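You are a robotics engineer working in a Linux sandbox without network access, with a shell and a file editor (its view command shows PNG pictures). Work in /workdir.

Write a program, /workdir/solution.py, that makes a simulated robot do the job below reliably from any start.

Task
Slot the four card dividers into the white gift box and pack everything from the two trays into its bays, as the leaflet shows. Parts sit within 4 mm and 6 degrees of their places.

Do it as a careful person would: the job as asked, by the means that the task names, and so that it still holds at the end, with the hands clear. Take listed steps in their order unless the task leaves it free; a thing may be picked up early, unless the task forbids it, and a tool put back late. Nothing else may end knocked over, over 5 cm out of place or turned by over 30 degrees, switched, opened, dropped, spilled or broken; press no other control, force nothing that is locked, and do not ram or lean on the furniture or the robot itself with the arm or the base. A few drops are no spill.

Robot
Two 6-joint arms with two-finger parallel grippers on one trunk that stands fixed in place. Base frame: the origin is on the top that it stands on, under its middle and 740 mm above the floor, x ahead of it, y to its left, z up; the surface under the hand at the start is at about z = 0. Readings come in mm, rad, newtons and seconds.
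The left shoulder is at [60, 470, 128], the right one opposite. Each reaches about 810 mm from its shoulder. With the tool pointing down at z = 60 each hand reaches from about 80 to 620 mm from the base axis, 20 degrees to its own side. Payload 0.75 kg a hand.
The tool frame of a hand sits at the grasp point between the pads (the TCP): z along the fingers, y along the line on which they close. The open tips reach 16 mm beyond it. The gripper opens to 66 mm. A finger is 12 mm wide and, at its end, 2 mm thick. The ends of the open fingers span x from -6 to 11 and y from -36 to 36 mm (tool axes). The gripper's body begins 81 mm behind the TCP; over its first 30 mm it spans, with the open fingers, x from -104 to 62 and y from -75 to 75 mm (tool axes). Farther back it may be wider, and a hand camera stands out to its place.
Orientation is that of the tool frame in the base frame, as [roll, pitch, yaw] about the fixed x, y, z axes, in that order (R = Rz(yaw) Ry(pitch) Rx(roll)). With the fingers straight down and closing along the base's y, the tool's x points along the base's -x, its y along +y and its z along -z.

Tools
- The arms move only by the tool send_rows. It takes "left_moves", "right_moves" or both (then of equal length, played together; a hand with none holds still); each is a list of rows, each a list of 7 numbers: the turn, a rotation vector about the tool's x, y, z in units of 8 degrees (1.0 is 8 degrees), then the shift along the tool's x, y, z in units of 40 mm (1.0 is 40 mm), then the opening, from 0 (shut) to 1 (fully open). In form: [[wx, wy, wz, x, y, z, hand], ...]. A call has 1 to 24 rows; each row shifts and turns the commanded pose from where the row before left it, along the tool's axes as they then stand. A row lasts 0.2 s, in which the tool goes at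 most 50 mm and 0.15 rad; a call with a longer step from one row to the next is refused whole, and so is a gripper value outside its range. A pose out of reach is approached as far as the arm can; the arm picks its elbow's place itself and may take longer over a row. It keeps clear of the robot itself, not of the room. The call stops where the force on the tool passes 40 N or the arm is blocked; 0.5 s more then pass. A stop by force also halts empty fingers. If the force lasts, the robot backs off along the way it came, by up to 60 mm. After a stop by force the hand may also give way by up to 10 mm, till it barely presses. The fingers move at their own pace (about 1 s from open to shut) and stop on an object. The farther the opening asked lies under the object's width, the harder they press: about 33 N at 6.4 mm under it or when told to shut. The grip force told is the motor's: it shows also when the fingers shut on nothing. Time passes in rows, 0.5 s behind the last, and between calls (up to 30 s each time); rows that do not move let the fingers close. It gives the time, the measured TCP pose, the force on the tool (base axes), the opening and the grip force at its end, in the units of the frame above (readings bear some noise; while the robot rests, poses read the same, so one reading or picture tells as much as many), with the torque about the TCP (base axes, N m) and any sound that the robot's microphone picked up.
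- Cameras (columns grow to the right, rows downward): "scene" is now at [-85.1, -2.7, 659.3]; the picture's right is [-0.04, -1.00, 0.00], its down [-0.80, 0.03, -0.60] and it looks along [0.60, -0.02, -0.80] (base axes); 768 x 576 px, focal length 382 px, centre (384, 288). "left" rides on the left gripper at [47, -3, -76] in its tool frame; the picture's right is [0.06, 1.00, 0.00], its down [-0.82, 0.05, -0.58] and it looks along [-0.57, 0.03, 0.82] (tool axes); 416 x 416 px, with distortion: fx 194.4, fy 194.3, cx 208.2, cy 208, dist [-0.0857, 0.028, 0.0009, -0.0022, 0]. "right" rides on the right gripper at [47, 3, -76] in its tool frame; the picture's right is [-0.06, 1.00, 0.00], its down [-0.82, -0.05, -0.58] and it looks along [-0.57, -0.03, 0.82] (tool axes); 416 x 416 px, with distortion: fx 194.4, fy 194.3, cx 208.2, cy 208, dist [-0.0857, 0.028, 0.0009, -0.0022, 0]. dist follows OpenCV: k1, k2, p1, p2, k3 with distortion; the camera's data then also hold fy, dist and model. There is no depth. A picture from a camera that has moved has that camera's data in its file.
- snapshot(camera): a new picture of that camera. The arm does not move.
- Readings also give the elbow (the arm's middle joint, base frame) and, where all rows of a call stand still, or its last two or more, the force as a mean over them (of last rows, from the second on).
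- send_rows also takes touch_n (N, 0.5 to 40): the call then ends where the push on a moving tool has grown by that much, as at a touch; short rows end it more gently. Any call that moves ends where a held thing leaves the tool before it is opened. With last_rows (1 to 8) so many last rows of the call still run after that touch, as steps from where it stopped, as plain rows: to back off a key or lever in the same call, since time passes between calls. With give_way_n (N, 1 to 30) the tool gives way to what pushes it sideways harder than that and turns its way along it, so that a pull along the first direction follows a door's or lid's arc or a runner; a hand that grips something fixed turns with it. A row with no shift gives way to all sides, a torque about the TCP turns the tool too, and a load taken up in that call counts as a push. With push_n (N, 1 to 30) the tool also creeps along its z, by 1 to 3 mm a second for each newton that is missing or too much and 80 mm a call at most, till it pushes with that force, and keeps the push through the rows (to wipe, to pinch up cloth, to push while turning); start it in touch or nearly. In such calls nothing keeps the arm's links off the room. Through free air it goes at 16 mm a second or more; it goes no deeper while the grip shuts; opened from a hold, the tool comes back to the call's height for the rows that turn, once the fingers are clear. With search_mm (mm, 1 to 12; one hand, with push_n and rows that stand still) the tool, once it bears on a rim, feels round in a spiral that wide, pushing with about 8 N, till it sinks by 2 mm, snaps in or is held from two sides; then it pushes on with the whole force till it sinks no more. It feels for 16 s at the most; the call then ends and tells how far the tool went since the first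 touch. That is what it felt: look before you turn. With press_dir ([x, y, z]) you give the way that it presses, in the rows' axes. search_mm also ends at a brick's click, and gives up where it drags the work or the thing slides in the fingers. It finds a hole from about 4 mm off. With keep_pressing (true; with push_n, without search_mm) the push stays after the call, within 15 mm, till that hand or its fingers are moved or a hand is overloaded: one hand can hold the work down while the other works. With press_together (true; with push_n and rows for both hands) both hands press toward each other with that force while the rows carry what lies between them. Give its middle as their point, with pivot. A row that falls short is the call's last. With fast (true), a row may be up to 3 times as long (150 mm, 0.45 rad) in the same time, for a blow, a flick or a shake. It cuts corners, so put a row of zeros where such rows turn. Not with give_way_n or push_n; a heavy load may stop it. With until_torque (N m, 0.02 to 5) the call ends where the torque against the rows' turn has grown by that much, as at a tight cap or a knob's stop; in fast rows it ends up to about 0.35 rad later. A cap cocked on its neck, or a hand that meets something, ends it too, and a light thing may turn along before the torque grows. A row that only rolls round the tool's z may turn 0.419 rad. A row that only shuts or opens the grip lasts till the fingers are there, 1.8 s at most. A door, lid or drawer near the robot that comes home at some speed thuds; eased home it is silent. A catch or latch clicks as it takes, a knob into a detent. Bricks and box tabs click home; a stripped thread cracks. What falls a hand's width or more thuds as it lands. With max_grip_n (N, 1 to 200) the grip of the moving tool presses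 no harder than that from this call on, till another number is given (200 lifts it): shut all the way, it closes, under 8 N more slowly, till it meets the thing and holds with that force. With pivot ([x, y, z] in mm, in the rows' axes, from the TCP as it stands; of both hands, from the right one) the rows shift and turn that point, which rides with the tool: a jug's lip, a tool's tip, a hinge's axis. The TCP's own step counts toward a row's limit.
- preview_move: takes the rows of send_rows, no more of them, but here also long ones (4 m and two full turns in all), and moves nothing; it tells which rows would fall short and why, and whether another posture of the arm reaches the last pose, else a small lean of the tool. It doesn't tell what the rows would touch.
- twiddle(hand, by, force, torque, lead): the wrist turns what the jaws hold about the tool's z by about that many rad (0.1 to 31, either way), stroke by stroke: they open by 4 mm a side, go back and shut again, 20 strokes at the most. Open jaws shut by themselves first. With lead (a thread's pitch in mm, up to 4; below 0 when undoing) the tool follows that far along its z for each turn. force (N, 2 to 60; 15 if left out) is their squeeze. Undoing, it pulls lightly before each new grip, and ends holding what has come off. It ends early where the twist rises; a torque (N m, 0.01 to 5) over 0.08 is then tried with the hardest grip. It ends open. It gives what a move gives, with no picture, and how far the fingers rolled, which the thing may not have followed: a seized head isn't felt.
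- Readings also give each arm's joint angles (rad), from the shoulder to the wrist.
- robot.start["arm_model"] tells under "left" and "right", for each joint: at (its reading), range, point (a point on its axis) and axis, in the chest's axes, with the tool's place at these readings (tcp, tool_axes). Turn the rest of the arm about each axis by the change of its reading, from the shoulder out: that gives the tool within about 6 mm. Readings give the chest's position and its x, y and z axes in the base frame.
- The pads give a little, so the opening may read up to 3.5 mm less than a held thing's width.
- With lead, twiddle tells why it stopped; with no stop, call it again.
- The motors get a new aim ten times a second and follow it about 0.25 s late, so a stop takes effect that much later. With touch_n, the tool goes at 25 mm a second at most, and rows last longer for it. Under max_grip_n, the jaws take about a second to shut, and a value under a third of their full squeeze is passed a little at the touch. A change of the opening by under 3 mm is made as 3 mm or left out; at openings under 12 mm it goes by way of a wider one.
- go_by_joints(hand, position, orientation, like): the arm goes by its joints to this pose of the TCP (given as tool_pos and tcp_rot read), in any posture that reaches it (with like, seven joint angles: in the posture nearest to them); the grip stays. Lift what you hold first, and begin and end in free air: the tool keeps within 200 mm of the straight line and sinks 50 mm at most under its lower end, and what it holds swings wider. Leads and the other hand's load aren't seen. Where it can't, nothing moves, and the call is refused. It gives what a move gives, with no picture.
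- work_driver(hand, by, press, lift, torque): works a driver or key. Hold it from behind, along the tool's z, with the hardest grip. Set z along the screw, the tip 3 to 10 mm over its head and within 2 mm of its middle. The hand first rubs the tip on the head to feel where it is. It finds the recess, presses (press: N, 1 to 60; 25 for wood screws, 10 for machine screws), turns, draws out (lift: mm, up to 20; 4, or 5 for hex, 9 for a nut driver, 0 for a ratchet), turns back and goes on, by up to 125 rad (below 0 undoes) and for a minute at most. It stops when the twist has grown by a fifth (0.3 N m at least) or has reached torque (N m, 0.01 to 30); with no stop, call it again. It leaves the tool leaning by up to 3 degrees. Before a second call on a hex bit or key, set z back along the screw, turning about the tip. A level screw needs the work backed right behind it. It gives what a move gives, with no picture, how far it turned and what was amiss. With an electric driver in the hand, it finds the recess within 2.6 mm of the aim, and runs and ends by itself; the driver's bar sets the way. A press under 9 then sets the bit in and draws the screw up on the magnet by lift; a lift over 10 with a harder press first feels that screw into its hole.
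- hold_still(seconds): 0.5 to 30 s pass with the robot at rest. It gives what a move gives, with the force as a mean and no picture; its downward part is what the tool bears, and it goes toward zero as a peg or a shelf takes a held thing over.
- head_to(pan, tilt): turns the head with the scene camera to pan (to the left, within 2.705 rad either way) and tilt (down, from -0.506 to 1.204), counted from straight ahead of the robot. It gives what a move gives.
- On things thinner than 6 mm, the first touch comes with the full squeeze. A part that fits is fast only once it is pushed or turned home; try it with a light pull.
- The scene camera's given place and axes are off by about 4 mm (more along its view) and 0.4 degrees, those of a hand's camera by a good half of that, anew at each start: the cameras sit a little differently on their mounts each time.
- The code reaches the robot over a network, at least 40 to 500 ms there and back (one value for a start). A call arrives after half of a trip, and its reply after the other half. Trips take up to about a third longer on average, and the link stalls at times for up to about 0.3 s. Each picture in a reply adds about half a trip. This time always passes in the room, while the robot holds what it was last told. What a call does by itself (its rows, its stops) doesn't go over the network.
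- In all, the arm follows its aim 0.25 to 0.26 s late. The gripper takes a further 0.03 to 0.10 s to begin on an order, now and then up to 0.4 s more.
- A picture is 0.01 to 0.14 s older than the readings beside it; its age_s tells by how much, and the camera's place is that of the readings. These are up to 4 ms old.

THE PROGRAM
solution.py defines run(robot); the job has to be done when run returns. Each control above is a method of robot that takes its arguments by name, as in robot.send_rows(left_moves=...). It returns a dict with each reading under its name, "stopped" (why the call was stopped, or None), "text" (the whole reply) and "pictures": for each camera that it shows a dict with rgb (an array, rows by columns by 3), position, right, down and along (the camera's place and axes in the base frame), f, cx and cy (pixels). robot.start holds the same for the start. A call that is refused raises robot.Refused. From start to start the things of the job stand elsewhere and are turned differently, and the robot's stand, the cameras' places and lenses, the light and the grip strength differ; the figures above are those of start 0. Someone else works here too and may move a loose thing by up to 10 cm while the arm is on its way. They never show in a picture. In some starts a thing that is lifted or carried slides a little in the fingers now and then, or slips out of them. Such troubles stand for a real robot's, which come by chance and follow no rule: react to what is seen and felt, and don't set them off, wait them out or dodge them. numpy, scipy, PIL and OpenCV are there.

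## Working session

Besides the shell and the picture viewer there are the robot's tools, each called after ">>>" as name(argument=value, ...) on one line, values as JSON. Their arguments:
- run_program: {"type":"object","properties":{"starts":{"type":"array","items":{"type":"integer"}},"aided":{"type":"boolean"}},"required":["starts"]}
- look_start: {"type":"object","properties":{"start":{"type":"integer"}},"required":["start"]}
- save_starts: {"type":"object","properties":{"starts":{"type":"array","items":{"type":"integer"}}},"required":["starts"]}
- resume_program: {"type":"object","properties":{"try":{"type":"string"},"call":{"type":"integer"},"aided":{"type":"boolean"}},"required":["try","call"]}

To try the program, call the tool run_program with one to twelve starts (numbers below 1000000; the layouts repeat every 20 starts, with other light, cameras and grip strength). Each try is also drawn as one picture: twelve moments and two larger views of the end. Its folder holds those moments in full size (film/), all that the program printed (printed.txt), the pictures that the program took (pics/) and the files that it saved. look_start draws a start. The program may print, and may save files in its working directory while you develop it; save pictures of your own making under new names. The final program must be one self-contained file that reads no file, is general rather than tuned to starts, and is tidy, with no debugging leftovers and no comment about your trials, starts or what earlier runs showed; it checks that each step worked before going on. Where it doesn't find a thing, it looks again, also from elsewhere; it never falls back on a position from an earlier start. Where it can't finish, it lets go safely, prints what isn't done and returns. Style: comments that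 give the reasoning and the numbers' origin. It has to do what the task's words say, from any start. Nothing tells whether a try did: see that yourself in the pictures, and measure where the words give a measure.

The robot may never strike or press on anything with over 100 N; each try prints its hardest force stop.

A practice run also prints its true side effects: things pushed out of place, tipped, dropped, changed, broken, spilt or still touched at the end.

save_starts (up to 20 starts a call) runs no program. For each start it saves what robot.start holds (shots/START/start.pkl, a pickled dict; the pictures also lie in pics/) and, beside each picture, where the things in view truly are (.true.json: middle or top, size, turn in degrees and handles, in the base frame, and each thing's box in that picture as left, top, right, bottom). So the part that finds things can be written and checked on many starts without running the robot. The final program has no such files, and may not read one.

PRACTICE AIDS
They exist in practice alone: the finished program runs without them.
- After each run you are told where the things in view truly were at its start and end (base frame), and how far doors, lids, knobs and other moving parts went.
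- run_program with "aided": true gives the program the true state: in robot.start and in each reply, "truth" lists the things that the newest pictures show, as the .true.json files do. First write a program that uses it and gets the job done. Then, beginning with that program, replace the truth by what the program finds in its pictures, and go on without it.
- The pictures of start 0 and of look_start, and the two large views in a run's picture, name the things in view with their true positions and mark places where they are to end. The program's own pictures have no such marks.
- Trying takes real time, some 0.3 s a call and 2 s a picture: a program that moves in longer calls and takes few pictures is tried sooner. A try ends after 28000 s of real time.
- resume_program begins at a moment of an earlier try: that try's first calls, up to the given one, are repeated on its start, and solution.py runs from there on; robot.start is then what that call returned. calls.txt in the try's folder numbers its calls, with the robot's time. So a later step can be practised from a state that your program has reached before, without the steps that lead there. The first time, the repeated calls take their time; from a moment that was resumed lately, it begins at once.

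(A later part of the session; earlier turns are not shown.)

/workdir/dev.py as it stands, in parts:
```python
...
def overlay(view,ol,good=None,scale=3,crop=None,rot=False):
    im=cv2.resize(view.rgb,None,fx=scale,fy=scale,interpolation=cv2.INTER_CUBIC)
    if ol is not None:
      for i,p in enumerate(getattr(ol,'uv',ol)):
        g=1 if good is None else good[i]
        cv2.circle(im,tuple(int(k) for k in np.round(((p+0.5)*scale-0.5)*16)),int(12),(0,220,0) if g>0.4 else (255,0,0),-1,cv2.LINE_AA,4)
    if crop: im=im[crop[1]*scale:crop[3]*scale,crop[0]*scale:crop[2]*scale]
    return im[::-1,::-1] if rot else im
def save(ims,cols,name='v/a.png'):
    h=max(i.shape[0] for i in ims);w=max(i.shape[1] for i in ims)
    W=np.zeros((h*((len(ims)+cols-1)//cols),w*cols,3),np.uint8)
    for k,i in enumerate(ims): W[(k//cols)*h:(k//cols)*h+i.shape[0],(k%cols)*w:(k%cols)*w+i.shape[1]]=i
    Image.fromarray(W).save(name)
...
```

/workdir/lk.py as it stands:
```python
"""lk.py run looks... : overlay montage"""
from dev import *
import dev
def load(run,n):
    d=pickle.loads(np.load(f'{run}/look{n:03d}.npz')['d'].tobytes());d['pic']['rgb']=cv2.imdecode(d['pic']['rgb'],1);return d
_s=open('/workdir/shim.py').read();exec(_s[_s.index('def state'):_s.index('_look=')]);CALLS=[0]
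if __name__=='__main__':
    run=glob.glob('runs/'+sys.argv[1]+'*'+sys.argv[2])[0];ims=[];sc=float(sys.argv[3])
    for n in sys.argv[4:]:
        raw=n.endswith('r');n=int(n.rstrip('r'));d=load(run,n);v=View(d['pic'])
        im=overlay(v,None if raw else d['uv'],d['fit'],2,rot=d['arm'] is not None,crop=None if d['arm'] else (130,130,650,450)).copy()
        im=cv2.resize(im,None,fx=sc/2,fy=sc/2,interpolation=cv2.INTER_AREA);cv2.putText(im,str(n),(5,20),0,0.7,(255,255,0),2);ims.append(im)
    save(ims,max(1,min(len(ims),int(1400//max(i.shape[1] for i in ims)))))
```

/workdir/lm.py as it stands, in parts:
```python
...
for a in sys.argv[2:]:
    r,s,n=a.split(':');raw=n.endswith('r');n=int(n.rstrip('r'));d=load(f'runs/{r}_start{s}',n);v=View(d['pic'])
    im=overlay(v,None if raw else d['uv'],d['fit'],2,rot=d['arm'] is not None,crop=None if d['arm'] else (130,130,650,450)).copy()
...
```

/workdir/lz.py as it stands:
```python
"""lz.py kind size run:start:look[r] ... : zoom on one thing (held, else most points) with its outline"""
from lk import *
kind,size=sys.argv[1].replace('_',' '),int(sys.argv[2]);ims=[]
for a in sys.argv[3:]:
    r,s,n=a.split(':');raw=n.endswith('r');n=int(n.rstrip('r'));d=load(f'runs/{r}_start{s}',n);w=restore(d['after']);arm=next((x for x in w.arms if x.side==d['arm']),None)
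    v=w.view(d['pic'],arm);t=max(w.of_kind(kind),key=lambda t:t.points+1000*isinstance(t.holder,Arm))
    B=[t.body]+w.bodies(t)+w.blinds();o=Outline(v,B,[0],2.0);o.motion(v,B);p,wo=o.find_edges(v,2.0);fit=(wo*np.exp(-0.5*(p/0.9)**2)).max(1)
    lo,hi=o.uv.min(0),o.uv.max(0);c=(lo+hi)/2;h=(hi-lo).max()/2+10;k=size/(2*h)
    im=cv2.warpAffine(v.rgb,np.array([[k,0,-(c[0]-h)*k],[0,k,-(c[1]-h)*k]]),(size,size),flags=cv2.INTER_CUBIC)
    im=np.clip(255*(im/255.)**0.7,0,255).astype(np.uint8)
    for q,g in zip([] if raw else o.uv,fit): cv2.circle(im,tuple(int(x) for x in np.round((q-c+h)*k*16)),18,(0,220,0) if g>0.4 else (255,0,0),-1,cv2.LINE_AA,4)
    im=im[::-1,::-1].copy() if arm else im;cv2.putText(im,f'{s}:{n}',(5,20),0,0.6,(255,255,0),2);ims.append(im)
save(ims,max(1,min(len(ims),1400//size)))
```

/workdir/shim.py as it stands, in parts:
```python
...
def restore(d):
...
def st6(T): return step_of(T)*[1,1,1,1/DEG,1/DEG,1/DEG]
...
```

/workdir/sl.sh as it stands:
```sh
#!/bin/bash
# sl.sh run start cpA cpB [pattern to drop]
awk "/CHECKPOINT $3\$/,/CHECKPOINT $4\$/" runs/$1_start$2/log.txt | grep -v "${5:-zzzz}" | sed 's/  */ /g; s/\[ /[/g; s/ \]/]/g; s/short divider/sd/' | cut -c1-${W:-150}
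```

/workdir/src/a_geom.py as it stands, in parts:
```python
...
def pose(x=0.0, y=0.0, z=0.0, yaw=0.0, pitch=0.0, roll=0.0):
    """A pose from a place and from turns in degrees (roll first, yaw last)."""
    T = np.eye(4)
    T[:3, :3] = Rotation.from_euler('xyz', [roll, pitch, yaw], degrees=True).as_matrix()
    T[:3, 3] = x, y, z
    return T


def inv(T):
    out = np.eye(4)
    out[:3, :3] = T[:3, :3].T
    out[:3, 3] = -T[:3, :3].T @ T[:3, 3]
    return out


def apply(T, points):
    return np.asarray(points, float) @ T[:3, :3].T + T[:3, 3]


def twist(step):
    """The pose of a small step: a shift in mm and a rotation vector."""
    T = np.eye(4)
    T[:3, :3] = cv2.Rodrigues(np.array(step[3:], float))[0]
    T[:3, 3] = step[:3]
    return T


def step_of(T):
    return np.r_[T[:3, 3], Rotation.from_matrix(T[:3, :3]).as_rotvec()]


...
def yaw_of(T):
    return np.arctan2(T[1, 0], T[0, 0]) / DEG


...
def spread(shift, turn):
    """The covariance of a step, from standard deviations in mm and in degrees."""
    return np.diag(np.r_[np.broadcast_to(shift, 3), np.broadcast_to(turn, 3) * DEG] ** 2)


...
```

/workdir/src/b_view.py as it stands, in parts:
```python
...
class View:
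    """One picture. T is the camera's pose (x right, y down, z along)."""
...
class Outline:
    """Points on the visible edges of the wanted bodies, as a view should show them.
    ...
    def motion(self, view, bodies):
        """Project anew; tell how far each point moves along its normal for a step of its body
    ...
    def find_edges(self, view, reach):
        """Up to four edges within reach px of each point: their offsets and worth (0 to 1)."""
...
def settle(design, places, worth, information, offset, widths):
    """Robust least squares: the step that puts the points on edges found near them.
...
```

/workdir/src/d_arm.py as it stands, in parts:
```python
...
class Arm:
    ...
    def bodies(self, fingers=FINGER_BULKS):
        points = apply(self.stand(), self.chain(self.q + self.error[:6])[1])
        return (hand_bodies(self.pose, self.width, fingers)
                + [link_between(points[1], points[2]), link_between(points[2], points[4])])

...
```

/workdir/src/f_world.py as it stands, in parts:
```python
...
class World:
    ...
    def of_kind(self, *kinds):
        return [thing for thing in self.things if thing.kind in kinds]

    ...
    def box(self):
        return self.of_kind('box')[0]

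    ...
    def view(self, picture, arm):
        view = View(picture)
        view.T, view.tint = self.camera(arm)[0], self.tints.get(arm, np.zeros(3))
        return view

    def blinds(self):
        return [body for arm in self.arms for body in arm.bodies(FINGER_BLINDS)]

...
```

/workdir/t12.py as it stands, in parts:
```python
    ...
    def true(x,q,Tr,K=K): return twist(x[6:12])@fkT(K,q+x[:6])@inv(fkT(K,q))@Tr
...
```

```bash
cd /workdir && W=140 ./sl.sh 019 5 14 15 "follow" | sed -n 1,48p; cat dev.py
```

```text
[1518 2576s] CHECKPOINT 14
[1518 2576s] route 0.1 s [33.2 9.8 20.5]
[1519 2582s] == take towel right [285.9 -240.1 13.1] grip [0. 0. 24.] [0. 0. 0.]
[1521 2585s] look 586 right fit 0.83 innov 0.4 0.13 
[1524 2589s] look 587 right fit 0.91 innov 0.6 0.17 
[1527 2593s] look 588 right fit 0.87 innov 0.3 0.13 box:0.07
[1528 2597s] gripped 40.6 6.3 [1.2 -1.2 1.2 -0.2 -0.1 -0.]
[1530 2600s] release [0. -0.8 5.7 16. 0. -0.] bottom 21.2 at [33.2 9.8 20.5]
[1534 2608s] look 589 right fit 0.73 innov 0.3 0.12 
[1534 2608s] look 590 left fit 0.70 innov 0.3 0.05 cotto:0.03
[1534 2608s] inspect z 93.7 off [2.8 0.9 -0.4 -0.7 -0.2 0.1] miss 2.9 slid 0.5 inhand [-1. -1. -0.1]
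[1539 2615s] look 591 right fit 0.72 innov 0.1 0.03 
[1539 2615s] look 592 left fit 0.72 innov 0.1 0.03 cotto:0.03
[1539 2615s] inspect z 68.1 off [-0.1 -0.6 0.5 -0.2 0.5 0.1] miss 0.9 slid 0.3 inhand [-1.1 -0.9 0.]
[1544 2622s] look 593 right fit 0.74 innov 0.1 0.05 
[1544 2622s] look 594 left fit 0.73 innov 0.1 0.03 
[1544 2622s] inspect z 42.6 off [-0. -0.4 0.5 -0.5 0.5 -0.3] miss 0.7 slid 0.3 inhand [-1.1 -0.8 0.2]
[1549 2629s] look 595 right fit 0.61 innov 0.2 0.01 
[1549 2629s] look 596 left fit 0.70 innov 0.1 0.01 
[1549 2629s] inspect z 33.8 off [1.2 2.1 -0. 0.9 -0.5 0.2] miss 2.1 slid 0.6 inhand [-1.1 -1.3 0.3]
[1553 2634s] look 597 right fit 0.67 innov 0.3 0.02 
[1553 2634s] look 598 left fit 0.71 innov 0.1 0.02 cotto:0.04 towel:0.18
[1553 2634s] inspect z 39.1 off [-1.1 -1.9 0.8 -0.9 0.4 -0.4] miss 2.4 slid 0.9 inhand [-0.9 -1.9 0.5]
[1557 2640s] look 599 right fit 0.70 innov 0.2 0.03 
[1557 2640s] look 600 left fit 0.71 innov 0.1 0.01 
[1557 2640s] inspect z 42.3 off [-0.7 -1.4 0.4 -0.7 0.3 0.1] miss 1.6 slid 0.8 inhand [-0.9 -2.3 0.7]
[1562 2647s] look 601 right fit 0.60 innov 0.3 0.11 
[1562 2647s] look 602 left fit 0.71 innov 0.1 0.02 
[1562 2647s] inspect z 33.6 off [0.6 2.5 -0.5 0.8 -0.2 -0.1] miss 2.8 slid 0.6 inhand [-0.9 -2.7 0.8]
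[1566 2653s] look 603 right fit 0.64 innov 0.1 0.08 
[1566 2653s] look 604 left fit 0.69 innov 0.0 0.01 
[1566 2653s] inspect z 38.1 off [-1.1 -2.2 0.5 -0.8 0.2 0.2] miss 2.5 slid 0.4 inhand [-0.9 -3. 0.8]
[1570 2659s] look 605 right fit 0.68 innov 0.3 0.10 
[1570 2659s] look 606 left fit 0.70 innov 0.0 0.01 
[1570 2659s] inspect z 40.9 off [-0.7 -1.2 0.6 -0.7 0.5 0.1] miss 1.6 slid 0.5 inhand [-0.9 -3.3 0.8]
[1575 2665s] look 607 right fit 0.61 innov 0.3 0.18 cotto:0.07
[1575 2665s] look 608 left fit 0.70 innov 0.0 0.01 
[1575 2665s] inspect z 34.0 off [-0.4 1.4 -0.2 0.6 -0.1 -0.3] miss 1.7 slid 0.3 inhand [-0.9 -3.6 0.8]
[1579 2671s] look 609 right fit 0.65 innov 0.2 0.10 
[1579 2671s] look 610 left fit 0.69 innov 0.0 0.02 
[1579 2671s] inspect z 39.5 off [0.7 -1.4 0.3 -0.7 0.2 0.1] miss 1.6 slid 0.4 inhand [-0.9 -3.8 0.9]
[1583 2676s] look 611 right fit 0.68 innov 0.3 0.13 
[1583 2676s] look 612 left fit 0.69 innov 0.0 0.01 
[1583 2676s] inspect z 40.8 off [0. -0.7 0.3 -0.7 0.4 0.] miss 0.9 slid 0.3 inhand [-1. -4.1 0.9]
[1588 2684s] look 613 right fit 0.61 innov 0.3 0.17 
[1588 2684s] look 614 left fit 0.70 innov 0.1 0.02 
[1588 2684s] inspect z 35.1 off [0.2 0.3 0.2 0.5 -0.4 -0.2] miss 0.6 slid 0.3 inhand [-1. -4.2 0.8]
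[1592 2689s] look 615 right fit 0.65 innov 0.1 0.07 
import glob,pickle,json,sys,time
from PIL import Image
exec(compile(''.join(open(f).read() for f in sorted(glob.glob('/workdir/src/[a-y]_*.py'))),'all','exec'))
open('/workdir/all','w').write(''.join(open(f).read() for f in sorted(glob.glob('/workdir/src/[a-y]_*.py'))))
np.set_printoptions(precision=2, suppress=True, linewidth=170)
def loadpic(path):
    d=json.load(open(path.replace('.png','.json'))); d['rgb']=np.array(Image.open(path).convert('RGB')); return d
def overlay(view,ol,good=None,scale=3,crop=None,rot=False):
    im=cv2.resize(view.rgb,None,fx=scale,fy=scale,interpolation=cv2.INTER_CUBIC)
    if ol is not None:
      for i,p in enumerate(getattr(ol,'uv',ol)):
        g=1 if good is None else good[i]
        cv2.circle(im,tuple(int(k) for k in np.round(((p+0.5)*scale-0.5)*16)),int(12),(0,220,0) if g>0.4 else (255,0,0),-1,cv2.LINE_AA,4)
    if crop: im=im[crop[1]*scale:crop[3]*scale,crop[0]*scale:crop[2]*scale]
    return im[::-1,::-1] if rot else im
def save(ims,cols,name='v/a.png'):
    h=max(i.shape[0] for i in ims);w=max(i.shape[1] for i in ims)
    W=np.zeros((h*((len(ims)+cols-1)//cols),w*cols,3),np.uint8)
    for k,i in enumerate(ims): W[(k//cols)*h:(k//cols)*h+i.shape[0],(k%cols)*w:(k%cols)*w+i.shape[1]]=i
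    Image.fromarray(W).save(name)
def toolpose(r,side):
    T=np.eye(4);T[:3,3]=r[side+'_tool_pos'];T[:3,:3]=Rotation.from_euler('xyz',r[side+'_tcp_rot']).as_matrix();return T
def ortho(view,T,xr,yr,z,res=0.5,grid=10,lab=20):
    xs=np.arange(xr[1],xr[0],-res)-res/2; ys=np.arange(yr[1],yr[0],-res)-res/2
    X,Y=np.meshgrid(xs,ys,indexing='ij'); uv=view.project(apply(T,np.stack([X,Y,X*0+z],-1))).astype(np.float32)
    im=cv2.remap(view.rgb,uv,None,cv2.INTER_CUBIC)
    if grid:
        for x in range(int(np.ceil(xr[0]/grid))*grid,int(xr[1])+1,grid):
            for y in range(int(np.ceil(yr[0]/grid))*grid,int(yr[1])+1,grid):
                r,c=int(round((xr[1]-x)/res)),int(round((yr[1]-y)/res)); im[max(r-1,0):r+1,max(c-1,0):c+1]=(255,0,0) if x%50 or y%50 else (0,0,255)
        for x in range(int(np.ceil(xr[0]/lab))*lab,int(xr[1])+1,lab): cv2.putText(im,str(x),(0,int((xr[1]-x)/res)+4),0,0.4,(0,255,255),1)
        for y in range(int(np.ceil(yr[0]/lab))*lab,int(yr[1])+1,lab): cv2.putText(im,str(y),(int((yr[1]-y)/res)-12,12),0,0.4,(0,255,255),1)
    return im
NAMES={'white gift box':'box','short divider':'short divider','long divider':'long divider','bottle insert':'insert','gift bottle':'bottle','spare battery':'battery','travel charger':'charger','cream gift tube':'tube','coiled cable':'cable','tea carton':'tea'}
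def truth_world(s,things=None):
    W=[]
    for t in things or json.load(open(f'/workdir/shots/{s}/pics/000_scene.true.json'))['things']:
        k=NAMES[t['name']];yaw=t['yaw']+(0 if k=='short divider' else 90)
        T=pose(*t['centre'][:2],0 if k=='box' else 4,yaw);W.append([k,T])
        if k=='long divider': W.append(['tray',T@pose(-112.6,0.3,-4)])
        if k=='tea':
            B=T@pose(yaw=-90)
            W+=[['tray',B@pose(27,74.5,-4)],['dental kit',B@pose(100.5,62)],['comb',B@pose(100.5,12)],['cotton buds',B@pose(100.5,-38)],['towel',B@pose(-38.7,175.5)],['towel',B@pose(-38.7,105.5)]]
    return W
```

```bash
cd /workdir && rm -f v/a.png; python3 lk.py 019 5 1.6 589r 590 595r 596
```

```text
(no output)
```

View /workdir/v/a.png

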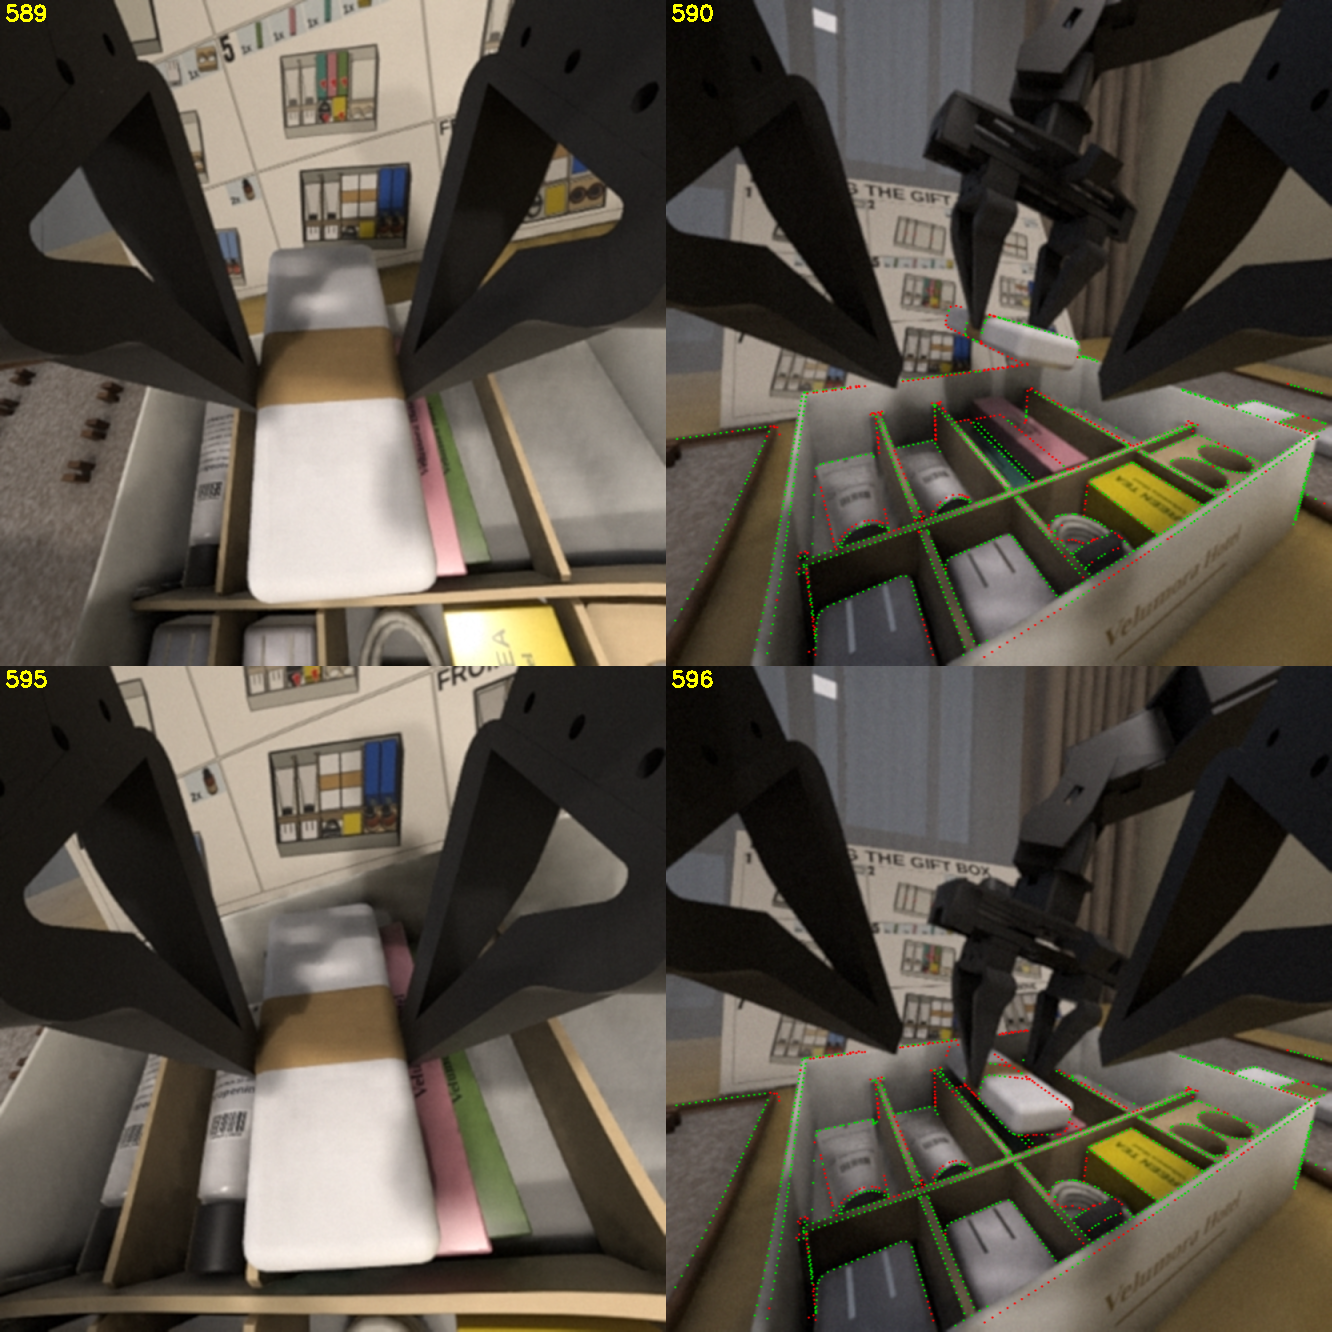

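```bash
cd /workdir && cat > t29.py <<'E'
from lk import *
run='runs/%s_start%s'%(sys.argv[1],sys.argv[2]);name=sys.argv[3];last={}
for f in sorted(glob.glob(run+'/look*.npz')):
    d=pickle.loads(np.load(f)['d'].tobytes());tr=d['truth']
    if not tr: continue
    tr=tr['things'] if isinstance(tr,dict) else tr
    b=[t for t in tr if t['name']=='white gift box']
    if not b: continue
    w=restore(d['after'])
    if not w.of_kind('box'): continue
    B=pose(*b[0]['centre'][:2],0,yaw_of(w.box.pose))
    for t in tr:
        if t['name']==name:
            p=apply(inv(B),t['centre'])
            if abs(p[0])<95 and abs(p[1])<130 and p[2]<60:
                k=int(p[1]>81)
                if k not in last or np.abs(last[k]-t['centre']).max()>0.35:
                    last[k]=np.array(t['centre']);print(f[-7:-4],d['after']['calls'],k,p,t['yaw'],t['tilt'],'box',b[0]['centre'][:2],round(yaw_of(B),2))
E
python3 t29.py 019 5 'cream gift tube' | head -40; python3 t29.py 019 4 'cream gift tube' | head -30; ls runs/019_start5/*.npz | wc -l
```

```text
130 382 1 [ 31.43 102.29  57.  ] -88.0 8 box [331.0, -45.0] 1.35
132 386 1 [ 31.38 102.3   45.  ] -88.0 9 box [331.0, -45.0] 1.33
134 393 1 [ 30.35 104.35  18.  ] -86.0 2 box [332.0, -45.0] 1.28
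143 420 0 [30.32 58.33 57.  ] -89.0 1 box [332.0, -45.0] 1.29
145 425 0 [30.45 58.27 33.  ] -89.0 1 box [332.0, -45.0] 1.41
147 432 1 [ 30.4  104.33  18.  ] -86.0 2 box [332.0, -44.0] 1.31
147 432 0 [29.34 58.34 18.  ] -88.0 2 box [332.0, -44.0] 1.31
160 470 1 [ 30.21 103.38  18.  ] -87.0 2 box [331.0, -43.0] 1.22
238 716 1 [ 29.58 104.56  18.  ] -87.0 2 box [331.0, -43.0] 0.87
242 720 1 [ 30.92 104.45  18.  ] -87.0 2 box [331.0, -43.0] 1.05
242 720 0 [30.08 58.46 18.  ] -88.0 2 box [331.0, -43.0] 1.05
269 787 1 [ 29.57 104.57  18.  ] -87.0 2 box [331.0, -43.0] 0.86
310 871 1 [ 30.5  104.58  18.  ] -87.0 2 box [331.0, -43.0] 0.82
312 875 0 [30.04 57.47 18.  ] -88.0 2 box [332.0, -42.0] 1.04
318 885 1 [ 30.18 103.39  18.  ] -86.0 2 box [333.0, -42.0] 1.2
320 892 0 [30.21 57.38 18.  ] -88.0 2 box [333.0, -42.0] 1.2
356 982 1 [ 30.26 104.37  18.  ] -86.0 2 box [332.0, -43.0] 1.24
356 982 0 [30.27 58.36 18.  ] -88.0 2 box [332.0, -43.0] 1.24
362 996 1 [ 30.85 104.47  18.  ] -87.0 2 box [330.0, -43.0] 1.01
362 996 0 [30.02 57.48 18.  ] -89.0 2 box [330.0, -43.0] 1.01
364 1001 1 [ 31.04 103.7   18.  ] -87.0 2 box [328.0, -43.0] 0.57
364 1001 0 [30.58 57.7  18.  ] -89.0 2 box [328.0, -43.0] 0.57
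366 1006 1 [ 30.73 103.79  18.  ] -87.0 2 box [327.0, -43.0] 0.4
366 1006 0 [30.4  57.79 18.  ] -89.0 2 box [327.0, -43.0] 0.4
399 1084 1 [ 30.35 103.9   18.  ] -87.0 2 box [327.0, -42.0] 0.19
403 1088 0 [30.25 57.87 18.  ] -89.0 2 box [327.0, -42.0] 0.25
405 1096 1 [ 30.48 103.86  18.  ] -87.0 2 box [328.0, -42.0] 0.26
405 1096 0 [30.27 57.86 18.  ] -89.0 2 box [328.0, -42.0] 0.26
428 1142 1 [ 29.93 103.74  18.  ] -87.0 2 box [330.0, -42.0] 0.51
428 1142 0 [29.52 57.74 18.  ] -89.0 2 box [330.0, -42.0] 0.51
432 1147 0 [30.61 57.68 18.  ] -88.0 2 box [330.0, -42.0] 0.61
434 1153 1 [ 30.12 103.68  18.  ] -87.0 2 box [331.0, -42.0] 0.62
436 1157 1 [ 30.44 103.59  18.  ] -87.0 2 box [332.0, -42.0] 0.8
436 1157 0 [30.8  57.58 18.  ] -88.0 2 box [332.0, -42.0] 0.8
438 1164 1 [ 29.77 104.51  18.  ] -86.0 2 box [334.0, -42.0] 0.97
438 1164 0 [29.98 57.5  18.  ] -88.0 2 box [334.0, -42.0] 0.97
442 1168 1 [ 30.35 104.34  18.  ] -86.0 2 box [335.0, -42.0] 1.29
442 1168 0 [29.32 58.36 18.  ] -88.0 2 box [335.0, -42.0] 1.29
450 1183 0 [30.42 58.28 18.  ] -88.0 2 box [335.0, -42.0] 1.39
481 1248 0 [30.69 58.14 18.  ] -88.0 2 box [336.0, -42.0] 1.65
184 511 1 [ 31.41 102.31  59.  ] -96.0 8 box [354.0, -31.0] -6.63
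186 515 1 [ 30.4 102.2  41. ] -96.0 8 box [354.0, -31.0] -6.63
188 522 1 [ 29.1  104.09  18.  ] -96.0 2 box [354.0, -31.0] -6.68
197 549 0 [32.73 57.09 56.  ] -97.0 2 box [354.0, -31.0] -6.52
199 553 0 [30.99 54.86 31.  ] -97.0 3 box [354.0, -31.0] -6.5
201 557 0 [31.67 57.94 40.  ] -97.0 2 box [354.0, -31.0] -6.47
203 561 0 [30.77 56.84 40.  ] -97.0 2 box [354.0, -31.0] -6.49
205 568 0 [30.74 57.8  18.  ] -97.0 2 box [354.0, -31.0] -6.41
218 605 1 [ 29.82 104.28  18.  ] -96.0 2 box [353.0, -30.0] -6.83
218 605 0 [31.19 59.13 18.  ] -97.0 2 box [353.0, -30.0] -6.83
257 724 1 [ 30.22 105.53  18.  ] -96.0 2 box [353.0, -30.0] -7.08
337 938 1 [ 29.44 104.39  18.  ] -96.0 2 box [353.0, -29.0] -7.04
343 952 1 [ 30.5  104.49  18.  ] -96.0 2 box [353.0, -29.0] -6.99
358 981 0 [31.13 58.23 18.  ] -97.0 2 box [354.0, -29.0] -7.0
370 1005 1 [ 30.1 104.2  18. ] -96.0 2 box [355.0, -29.0] -6.67
382 1028 0 [31.52 58.02 18.  ] -97.0 2 box [355.0, -29.0] -6.62
386 1032 1 [ 29.52 104.93  18.  ] -96.0 2 box [357.0, -30.0] -6.38
386 1032 0 [30.66 58.77 18.  ] -97.0 2 box [357.0, -30.0] -6.38
413 1085 0 [30.99 58.6  18.  ] -96.0 2 box [358.0, -30.0] -6.06
419 1095 1 [ 30.14 104.75  18.  ] -95.0 2 box [358.0, -30.0] -6.04
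931
```

```bash
cd /workdir && python3 - <<'E'
import json
d=json.load(open('shots/0/pics/000_scene.true.json'))
print(d.keys())
for t in d['things']:
    if 'tube' in t['name'] or 'box' in t['name']: print(t)
for k in d:
    if k!='things': print(k,str(d[k])[:1500])
E
cat t28.py; timeout 500 python3 t28.py runs/019_start4 runs/019_start5
```

```text
dict_keys(['time_s', 'things'])
{'name': 'white gift box', 'centre': [377.0, -21.0, 31.0], 'size': [259.0, 190.0, 62.0], 'yaw': -78.0, 'tilt': 0, 'foot_top_z': [0.0, 62.0], 'box': [312, 240, 461, 354]}
{'name': 'cream gift tube', 'centre': [418.0, -223.0, 18.0], 'size': [39.0, 112.0, 28.0], 'yaw': -87.0, 'tilt': 2, 'foot_top_z': [2.0, 34.0], 'box': [461, 260, 488, 302]}
{'name': 'cream gift tube', 'centre': [422.0, -287.0, 18.0], 'size': [39.0, 112.0, 28.0], 'yaw': -87.0, 'tilt': 2, 'foot_top_z': [2.0, 34.0], 'box': [489, 259, 518, 300]}
time_s 0.0
"""true middle of held thing in tool frame, per look (aided runs)"""
from lk import *
N={'box':'white gift box','insert':'bottle insert','bottle':'gift bottle','battery':'spare battery','charger':'travel charger','tube':'cream gift tube','cable':'coiled cable','tea':'tea carton'}
import collections;E=collections.defaultdict(list)
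for run in sys.argv[1:]:
  for f in sorted(glob.glob(run+'/look*.npz'))[16:]:
    d=pickle.loads(np.load(f)['d'].tobytes());tr=d['truth']
    if not tr or not d['arm']: continue
    tr=tr['things'] if isinstance(tr,dict) else tr;w=restore(d['after'])
    pairs=[]
    for t in w.things:
        c=[x for x in tr if x['name']==N.get(t.kind,t.kind)]
        if c and t.points>60 and t.match>0.6: x=min(c,key=lambda x:np.linalg.norm(x['centre']-t.middle));pairs.append((t,x['centre']-t.middle))
    for t,e in pairs:
        o=[v for u,v in pairs if u.kind!=t.kind and u.kind!='tube']
        if o and np.linalg.norm(e)<6: E[t.kind,'hand' if isinstance(t.holder,Arm) else 'box' if t.rides_on(w.box) else 'tray'].append((e-np.mean(o,0)*[1,1,0])@t.pose[:3,:3])
for k in sorted(E): print(k,len(E[k]),np.mean(E[k],0).round(1),np.std(E[k],0).round(1))
('battery', 'tray') 1 [ 1.7  0.2 -0.1] [0. 0. 0.]
('box', 'box') 840 [-0.2 -0.6  0.2] [0.5 0.8 0.2]
('cable', 'box') 18 [-0.1 -1.9 -0.5] [0.4 0.3 0.2]
('cable', 'tray') 34 [-0.9 -1.  -0.5] [0.7 0.5 0.2]
('charger', 'hand') 7 [ 0.  -0.  -0.4] [0.6 0.6 0.5]
('charger', 'tray') 10 [ 0.  -0.1 -0.7] [0.3 0.3 0.2]
('insert', 'box') 109 [ 0.2 -0.7  0.3] [0.4 0.8 0.2]
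('insert', 'hand') 8 [ 0.6  0.4 -0.4] [0.4 0.3 0.4]
('insert', 'tray') 93 [ 0.4  0.1 -0.4] [0.7 0.6 0.3]
('long divider', 'box') 476 [0.1 0.7 0.4] [0.6 1.4 0.2]
('long divider', 'hand') 39 [-0.1  0.4 -0.3] [0.4 0.4 0.4]
('long divider', 'tray') 11 [-0.4  0.6 -0.5] [0.2 0.6 0.1]
('short divider', 'box') 1684 [-0.2 -0.5  0.4] [0.5 1.  0.3]
('short divider', 'hand') 54 [-0.4 -0.1  0.1] [0.9 0.7 0.4]
('short divider', 'tray') 21 [ 0.8 -0.1 -0.3] [0.5 0.7 0.1]
('tea', 'box') 1 [ 0.5 -0.8 -0.2] [0. 0. 0.]
('tea', 'hand') 4 [0.7 0.  0.2] [0.2 0.2 0.4]
('tea', 'tray') 1 [ 1.1 -1.3  0.2] [0. 0. 0.]
('tube', 'box') 196 [-1.2 -0.7  1.7] [0.7 0.8 0.3]
('tube', 'tray') 35 [-0.4  0.   0.9] [2.3 0.8 0.4]
```

```bash
cd /workdir && ls start0/pics pics shots/0/pics | head -30; rm -f v/a.png; python3 -c "
from PIL import Image
i=Image.open('start0/pics/000_scene.png');print(i.size);i.save('v/a.png')"
```

```text
pics:

shots/0/pics:
000_left.json
000_left.png
000_left.true.json
000_right.json
000_right.png
000_right.true.json
000_scene.json
000_scene.png
000_scene.true.json

start0/pics:
000_left.json
000_left.png
000_right.json
000_right.png
000_scene.json
000_scene.png
(768, 576)
```

View /workdir/v/a.png

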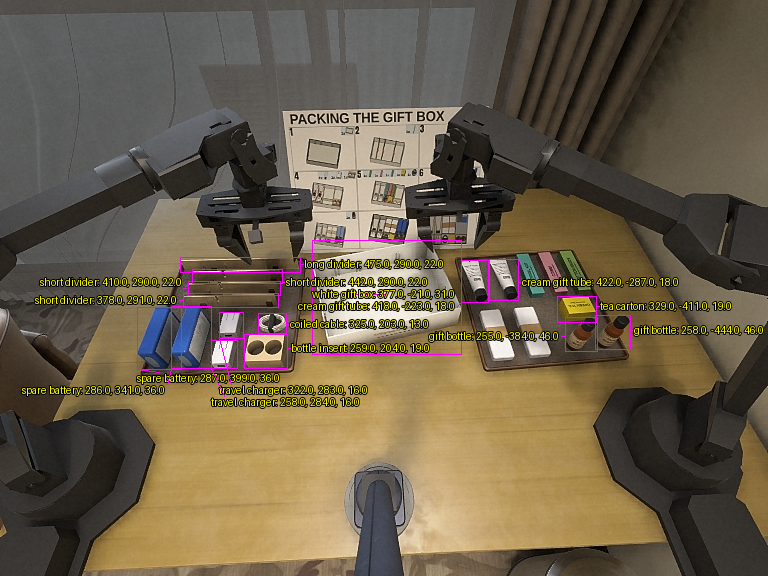

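```bash
cd /workdir && W=120 ./sl.sh 019 5 4 5 "zzz" | grep -B1 "follow\|==" | grep -v "^--" | cut -c1-130 | head -40
```

```text
[327 553s] route 13.0 s [125. 0. 0.]
[328 572s] == take tube right [425. -240.9 16.5] grip [-24. 0. 23.5] [0. 0. 0.]
[330 575s] look 116 right fit 0.83 innov 0.7 0.20 
[330 575s] follow tube 0.78/151 on 0.81 TRUE [94. -196. 18.3] yaw -4 tilt 2 est [93.9 -196.6 16.5]
[333 579s] look 117 right fit 0.78 innov 0.5 0.05 
[333 579s] follow tube 0.80/167 on 0.78 TRUE [94.1 -196. 18.4] yaw -4 tilt 2 est [93.9 -196.5 16.8]
[337 585s] look 118 right fit 0.70 innov 0.4 0.18 
[337 585s] follow tube 0.73/174 on 0.67 TRUE [94.1 -196. 18.5] yaw -4 tilt 2 est [93.9 -196.5 16.9]
[342 596s] look 119 right fit 0.56 innov 0.2 0.29 
[342 596s] follow tube 0.51/160 on 1.00 TRUE [-201.8 51.9 41.8] yaw -1 tilt 2 est [-201.8 52. 40.6]
[345 600s] look 120 right fit 0.58 innov 0.0 0.00 
[345 600s] follow tube 0.49/157 on 1.00 TRUE [-201.8 50.9 27.8] yaw -1 tilt 2 est [-201.7 51. 26.5]
[348 604s] look 121 right fit 0.59 innov 0.0 0.01 
[348 604s] follow tube 0.48/158 on 1.00 TRUE [-202.8 49.9 13.8] yaw 0 tilt 2 est [-201.9 49.2 12.5]
[354 612s] look 122 right fit 0.72 innov 1.1 0.40 
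[354 612s] follow tube 0.77/127 on 1.00 TRUE [-202.7 50.4 13.9] yaw 0 tilt 2 est [-202.8 49.8 13.6]
[354 612s] route 2.2 s [33.2 104.9 4.]
[355 619s] == take tube left [124.1 -0.3 13.6] grip [-24. 0. 23.5] [0. 0. 0.]
[357 624s] look 123 left fit 0.71 innov 1.3 0.05 
[357 624s] follow tube 0.81/146 on 1.00 TRUE [-202.6 50.9 14.] yaw 0 tilt 2 est [-202.8 50.1 13.6]
[360 628s] look 124 left fit 0.68 innov 0.5 0.05 
[360 628s] follow tube 0.75/161 on 1.00 TRUE [-202.5 51.2 13.8] yaw 0 tilt 2 est [-202.7 50.3 13.4]
[364 634s] look 125 left fit 0.81 innov 0.1 0.05 
[364 634s] follow tube 0.65/171 on 1.00 TRUE [-202.5 51.2 13.8] yaw 0 tilt 2 est [-202.7 50.3 13.4]
[371 649s] look 127 right fit 0.67 innov 1.0 0.27 
[371 649s] follow tube 0.43/64 on 0.65 TRUE [29.4 104.4 108.9] yaw 0 tilt 8 est [30. 104.4 107.4]
[376 655s] look 129 right fit 0.67 innov 0.1 0.02 
[376 655s] follow tube 0.61/55 on 0.64 TRUE [31.4 103.4 84.9] yaw 0 tilt 9 est [32.4 103.9 83.1]
[382 664s] look 131 right fit 0.67 innov 0.1 0.01 
[382 664s] follow tube 0.63/50 on 0.64 TRUE [31.3 102.4 56.9] yaw 0 tilt 8 est [33.1 102.7 55.4]
[386 668s] look 133 right fit 0.67 innov 0.1 0.02 
[386 668s] follow tube 0.58/49 on 0.64 TRUE [31.3 102.4 44.8] yaw 0 tilt 9 est [32.9 102.6 42.9]
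[393 677s] look 135 right fit 0.67 innov 0.1 0.02 
[393 677s] follow tube 0.69/25 on 0.63 TRUE [30.3 104.3 17.9] yaw 2 tilt 2 est [32.1 104. 17.5]
```

```bash
cd /workdir && rm -f v/a.png; python3 lz.py tube 460 019:5:116 019:5:118 019:5:123 019:5:125 019:5:130 019:5:131
```

```text
(no output)
```

View /workdir/v/a.png

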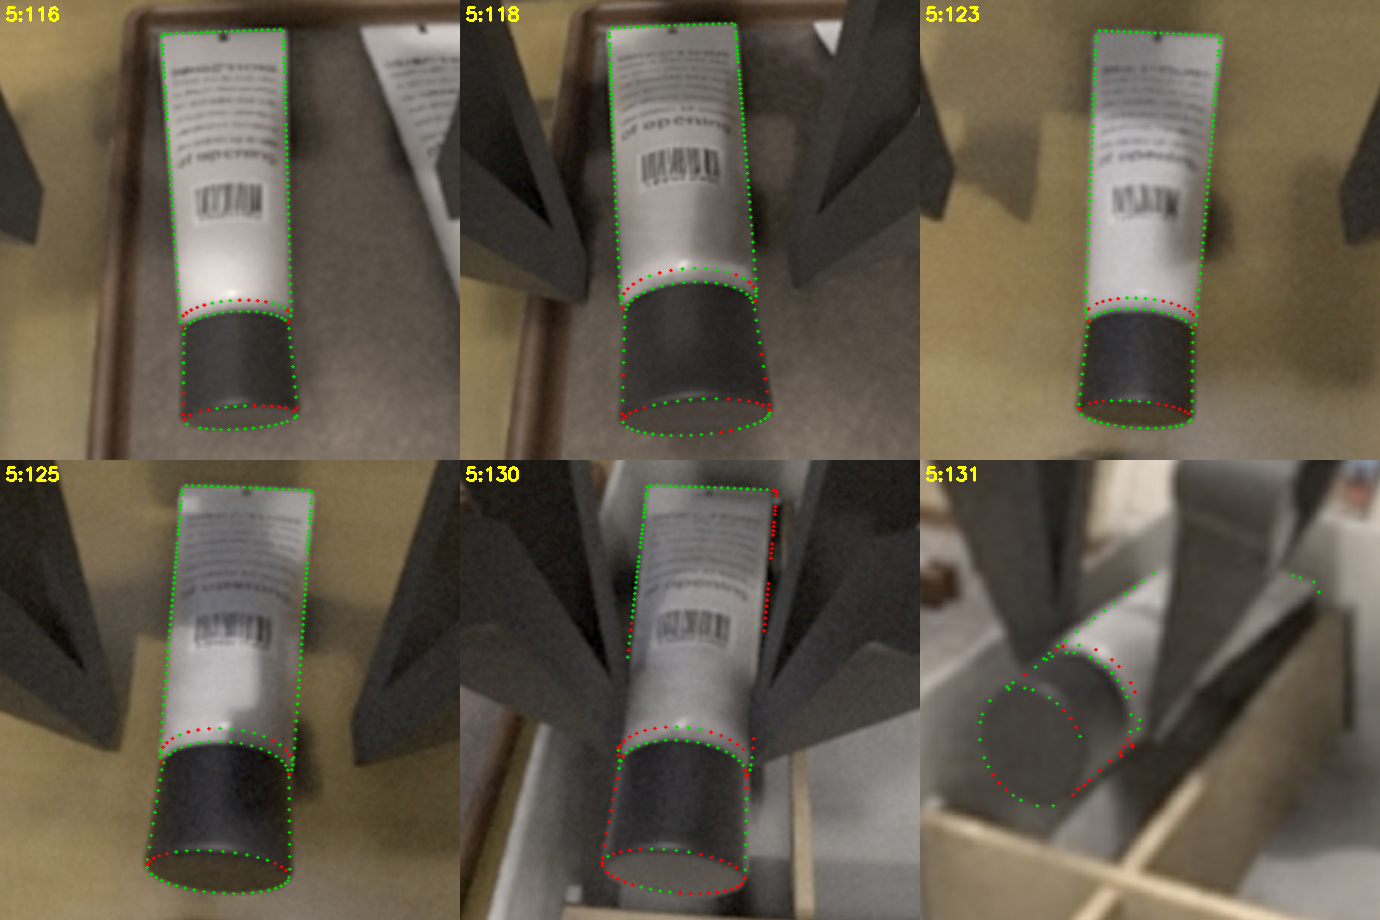

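```bash
cd /workdir && cat > t30.py <<'E'
"""t30 run start kind first last step : joint free fit of things resting in the box over many looks"""
from lk import *
run='runs/%s_start%s'%(sys.argv[1],sys.argv[2]);kind=sys.argv[3].replace('_',' ');a,b,c=map(int,sys.argv[4:7]);L=[]
for n in range(a,b,c):
    try: d=load(run,n)
    except Exception: continue
    if not d['arm']: continue
    w=restore(d['after']);arm=next(x for x in w.arms if x.side==d['arm']);v=w.view(d['pic'],arm);L.append((w,v))
for i,t in enumerate(w.things):
    if t.kind==kind and t.holder is w.box:
        T=t.local;first=T
        for reach in (4,3,2.5,2.5,2):
            D=[];P=[];W=[]
            for w_,v in L:
                u=w_.things[i]
                if u.holder is not w_.box: continue
                B=[(t.shape,w_.box.pose@T)]+w_.bodies(u)+w_.blinds();o=Outline(v,B,[0],2.0)
                if len(o.uv)<8: continue
                D.append(o.motion(v,B)[0]);p,wo=o.find_edges(v,reach);P.append(p);W.append(wo)
            s,N,fit=settle(np.vstack(D),np.vstack(P),np.vstack(W),np.linalg.inv(spread(5,5)),step_of(inv(T)@first),np.maximum(0.7,reach*np.array([.5,.35,.25])))
            T=T@twist(s)
        print(st6(first),'->',st6(T),fit.mean().round(2),len(D),np.sqrt(np.diag(np.linalg.inv(N)))*[1,1,1,57,57,57])
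E
python3 t30.py 019 5 tube 148 236 1; python3 t30.py 019 4 tube 206 300 1;python3 t30.py 018 2 tube 140 400 3
```

```text
[31.56 57.96  3.16  0.28 -0.15  0.78] -> [31.6  58.52  3.09  0.59 -0.5   1.01] 0.62 56 [0.05 0.05 0.05 0.36 0.07 0.09]
[ 31.78 104.28   3.39   0.26  -0.2    2.39] -> [ 31.35 104.03   3.47   0.17  -0.69   2.11] 0.66 31 [0.06 0.09 0.06 0.46 0.07 0.12]
[32.33 58.57  3.02  0.48  0.02 -0.38] -> [32.49 58.78  3.1   1.01 -0.09 -0.3 ] 0.68 70 [0.03 0.05 0.04 0.35 0.05 0.07]
[ 31.14 104.97   3.19   0.07  -0.02   0.74] -> [ 31.87 104.91   3.15   0.59   0.02   0.48] 0.73 33 [0.05 0.08 0.05 0.52 0.08 0.13]
[32.39 55.53  3.21 -0.19 -0.2   0.55] -> [32.45 55.5   3.09  0.01 -0.06  0.54] 0.64 39 [0.05 0.07 0.05 0.42 0.07 0.08]
[ 30.93 103.15   3.41  -0.11  -0.03   1.86] -> [ 31.52 102.72   3.26   1.13   0.1    1.44] 0.7 33 [0.07 0.12 0.09 0.65 0.1  0.14]
```

```bash
cd /workdir && grep -A3 "== take short divider right" runs/019_start[3456]/log.txt | cut -c1-170 | grep -v "^--" | sed 's/runs.019_//; s/log.txt//' | head -24; grep "^\[217 " runs/019_start6/log.txt | cut -c1-150
```

```text
start3/:[88 153s] == take short divider right [344.5   4.   22.4] grip [ 0.  0. 36.] [0. 0. 0.]
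start3/-[90 157s] look 34 right fit 0.54 innov 1.7 0.32 
start3/-[90 157s] CHASED short divider from 0.41 by [-13.1   3.2  -1.2   0.4  -0.1   0.1]
start3/-[90 157s] look 35 right fit 0.62 innov 0.1 0.05 
start4/:[90 156s] == take short divider right [368.5  -5.6  21.8] grip [ 0.  0. 36.] [0. 0. 0.]
start4/-[92 160s] look 36 right fit 0.59 innov 0.3 0.20 
start4/-[92 160s]  follow short 0.26/146 on 0.59 TRUE [ 0.1 35.1 21.9] yaw 0 tilt 0 est [-0.  34.1 21.7]
start4/-[92 160s] TROUBLE the short divider is not where it was
start4/:[96 168s] == take short divider right [368.8  -5.6  21.8] grip [ 0.  0. 36.] [0. 0. 0.]
start4/-[98 173s] look 38 right fit 0.58 innov 0.4 0.13 
start4/-[98 173s] CHASED short divider from 0.23 by [-5.5  3.2 -0.2  0.4 -0.8 -0.8]
start4/-[98 173s] look 39 right fit 0.67 innov 0.1 0.04 
start4/:[102 182s] == take short divider right [363.4  -2.2  21.6] grip [ 0.  0. 36.] [0. 0. 0.]
start4/-[104 186s] look 41 right fit 0.65 innov 0.7 0.19 
start4/-[104 186s]  follow short 0.49/146 on 0.75 TRUE [ 0.1 35.1 21.9] yaw 0 tilt 0 est [-5.5 37.2 21.4]
start4/-[107 190s] look 42 right fit 0.48 innov 0.4 0.11 
start5/:[85 162s] == take short divider right [329.4 -11.8  21.9] grip [ 0.  0. 36.] [0. 0. 0.]
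start5/-[87 165s] look 34 right fit 0.55 innov 0.8 0.30 
start5/-[87 165s]  follow short 0.37/145 on 0.55 TRUE [-0.6 34.  22.1] yaw 0 tilt 0 est [-0.3 32.6 22. ]
start5/-[90 169s] look 35 right fit 0.33 innov 0.5 0.18 
start6/:[91 156s] == take short divider right [329.8  37.9  22.4] grip [-4.4  0.  35.4] [  0. -16.   0.]
start6/-[93 160s] look 36 right fit 0.61 innov 0.7 0.24 
start6/-[93 160s]  follow short 0.58/205 on 0.62 TRUE [ 0.3 81.1 21.9] yaw 0 tilt 0 est [-0.6 81.4 22.2]
start6/-[96 163s] look 37 right fit 0.62 innov 0.5 0.14 
[217 341s] look 78 left fit 0.88 innov 2.4 0.27 short:0.11
[217 341s]  follow short 0.11/164 on 0.67 TRUE [101.7 298.1  20.9] yaw -88 tilt 2 est [102.1 300.7  21. ]
[217 341s] TROUBLE the short divider is not where it was
```

```bash
cd /workdir && rm -f v/a.png; cat > lk2.py <<'E'
from lk import *
sc=float(sys.argv[1]);ims=[]
for a in sys.argv[2:]:
    r,s,n=a.split(':');raw=n.endswith('r');n=int(n.rstrip('r'));d=load(f'runs/{r}_start{s}',n);v=View(d['pic'])
    im=overlay(v,None if raw else d['uv'],d['fit'],2,rot=d['arm'] is not None,crop=None if d['arm'] else (130,130,650,450)).copy()
    im=cv2.resize(im,None,fx=sc/2,fy=sc/2,interpolation=cv2.INTER_AREA);cv2.putText(im,f'{s}:{n}',(5,20),0,0.7,(255,255,0),2);ims.append(im)
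save(ims,max(1,min(len(ims),int(1400//max(i.shape[1] for i in ims)))))
E
python3 lk2.py 1.5 019:3:34 019:4:36 019:5:35 019:6:78
```

```text
(no output)
```

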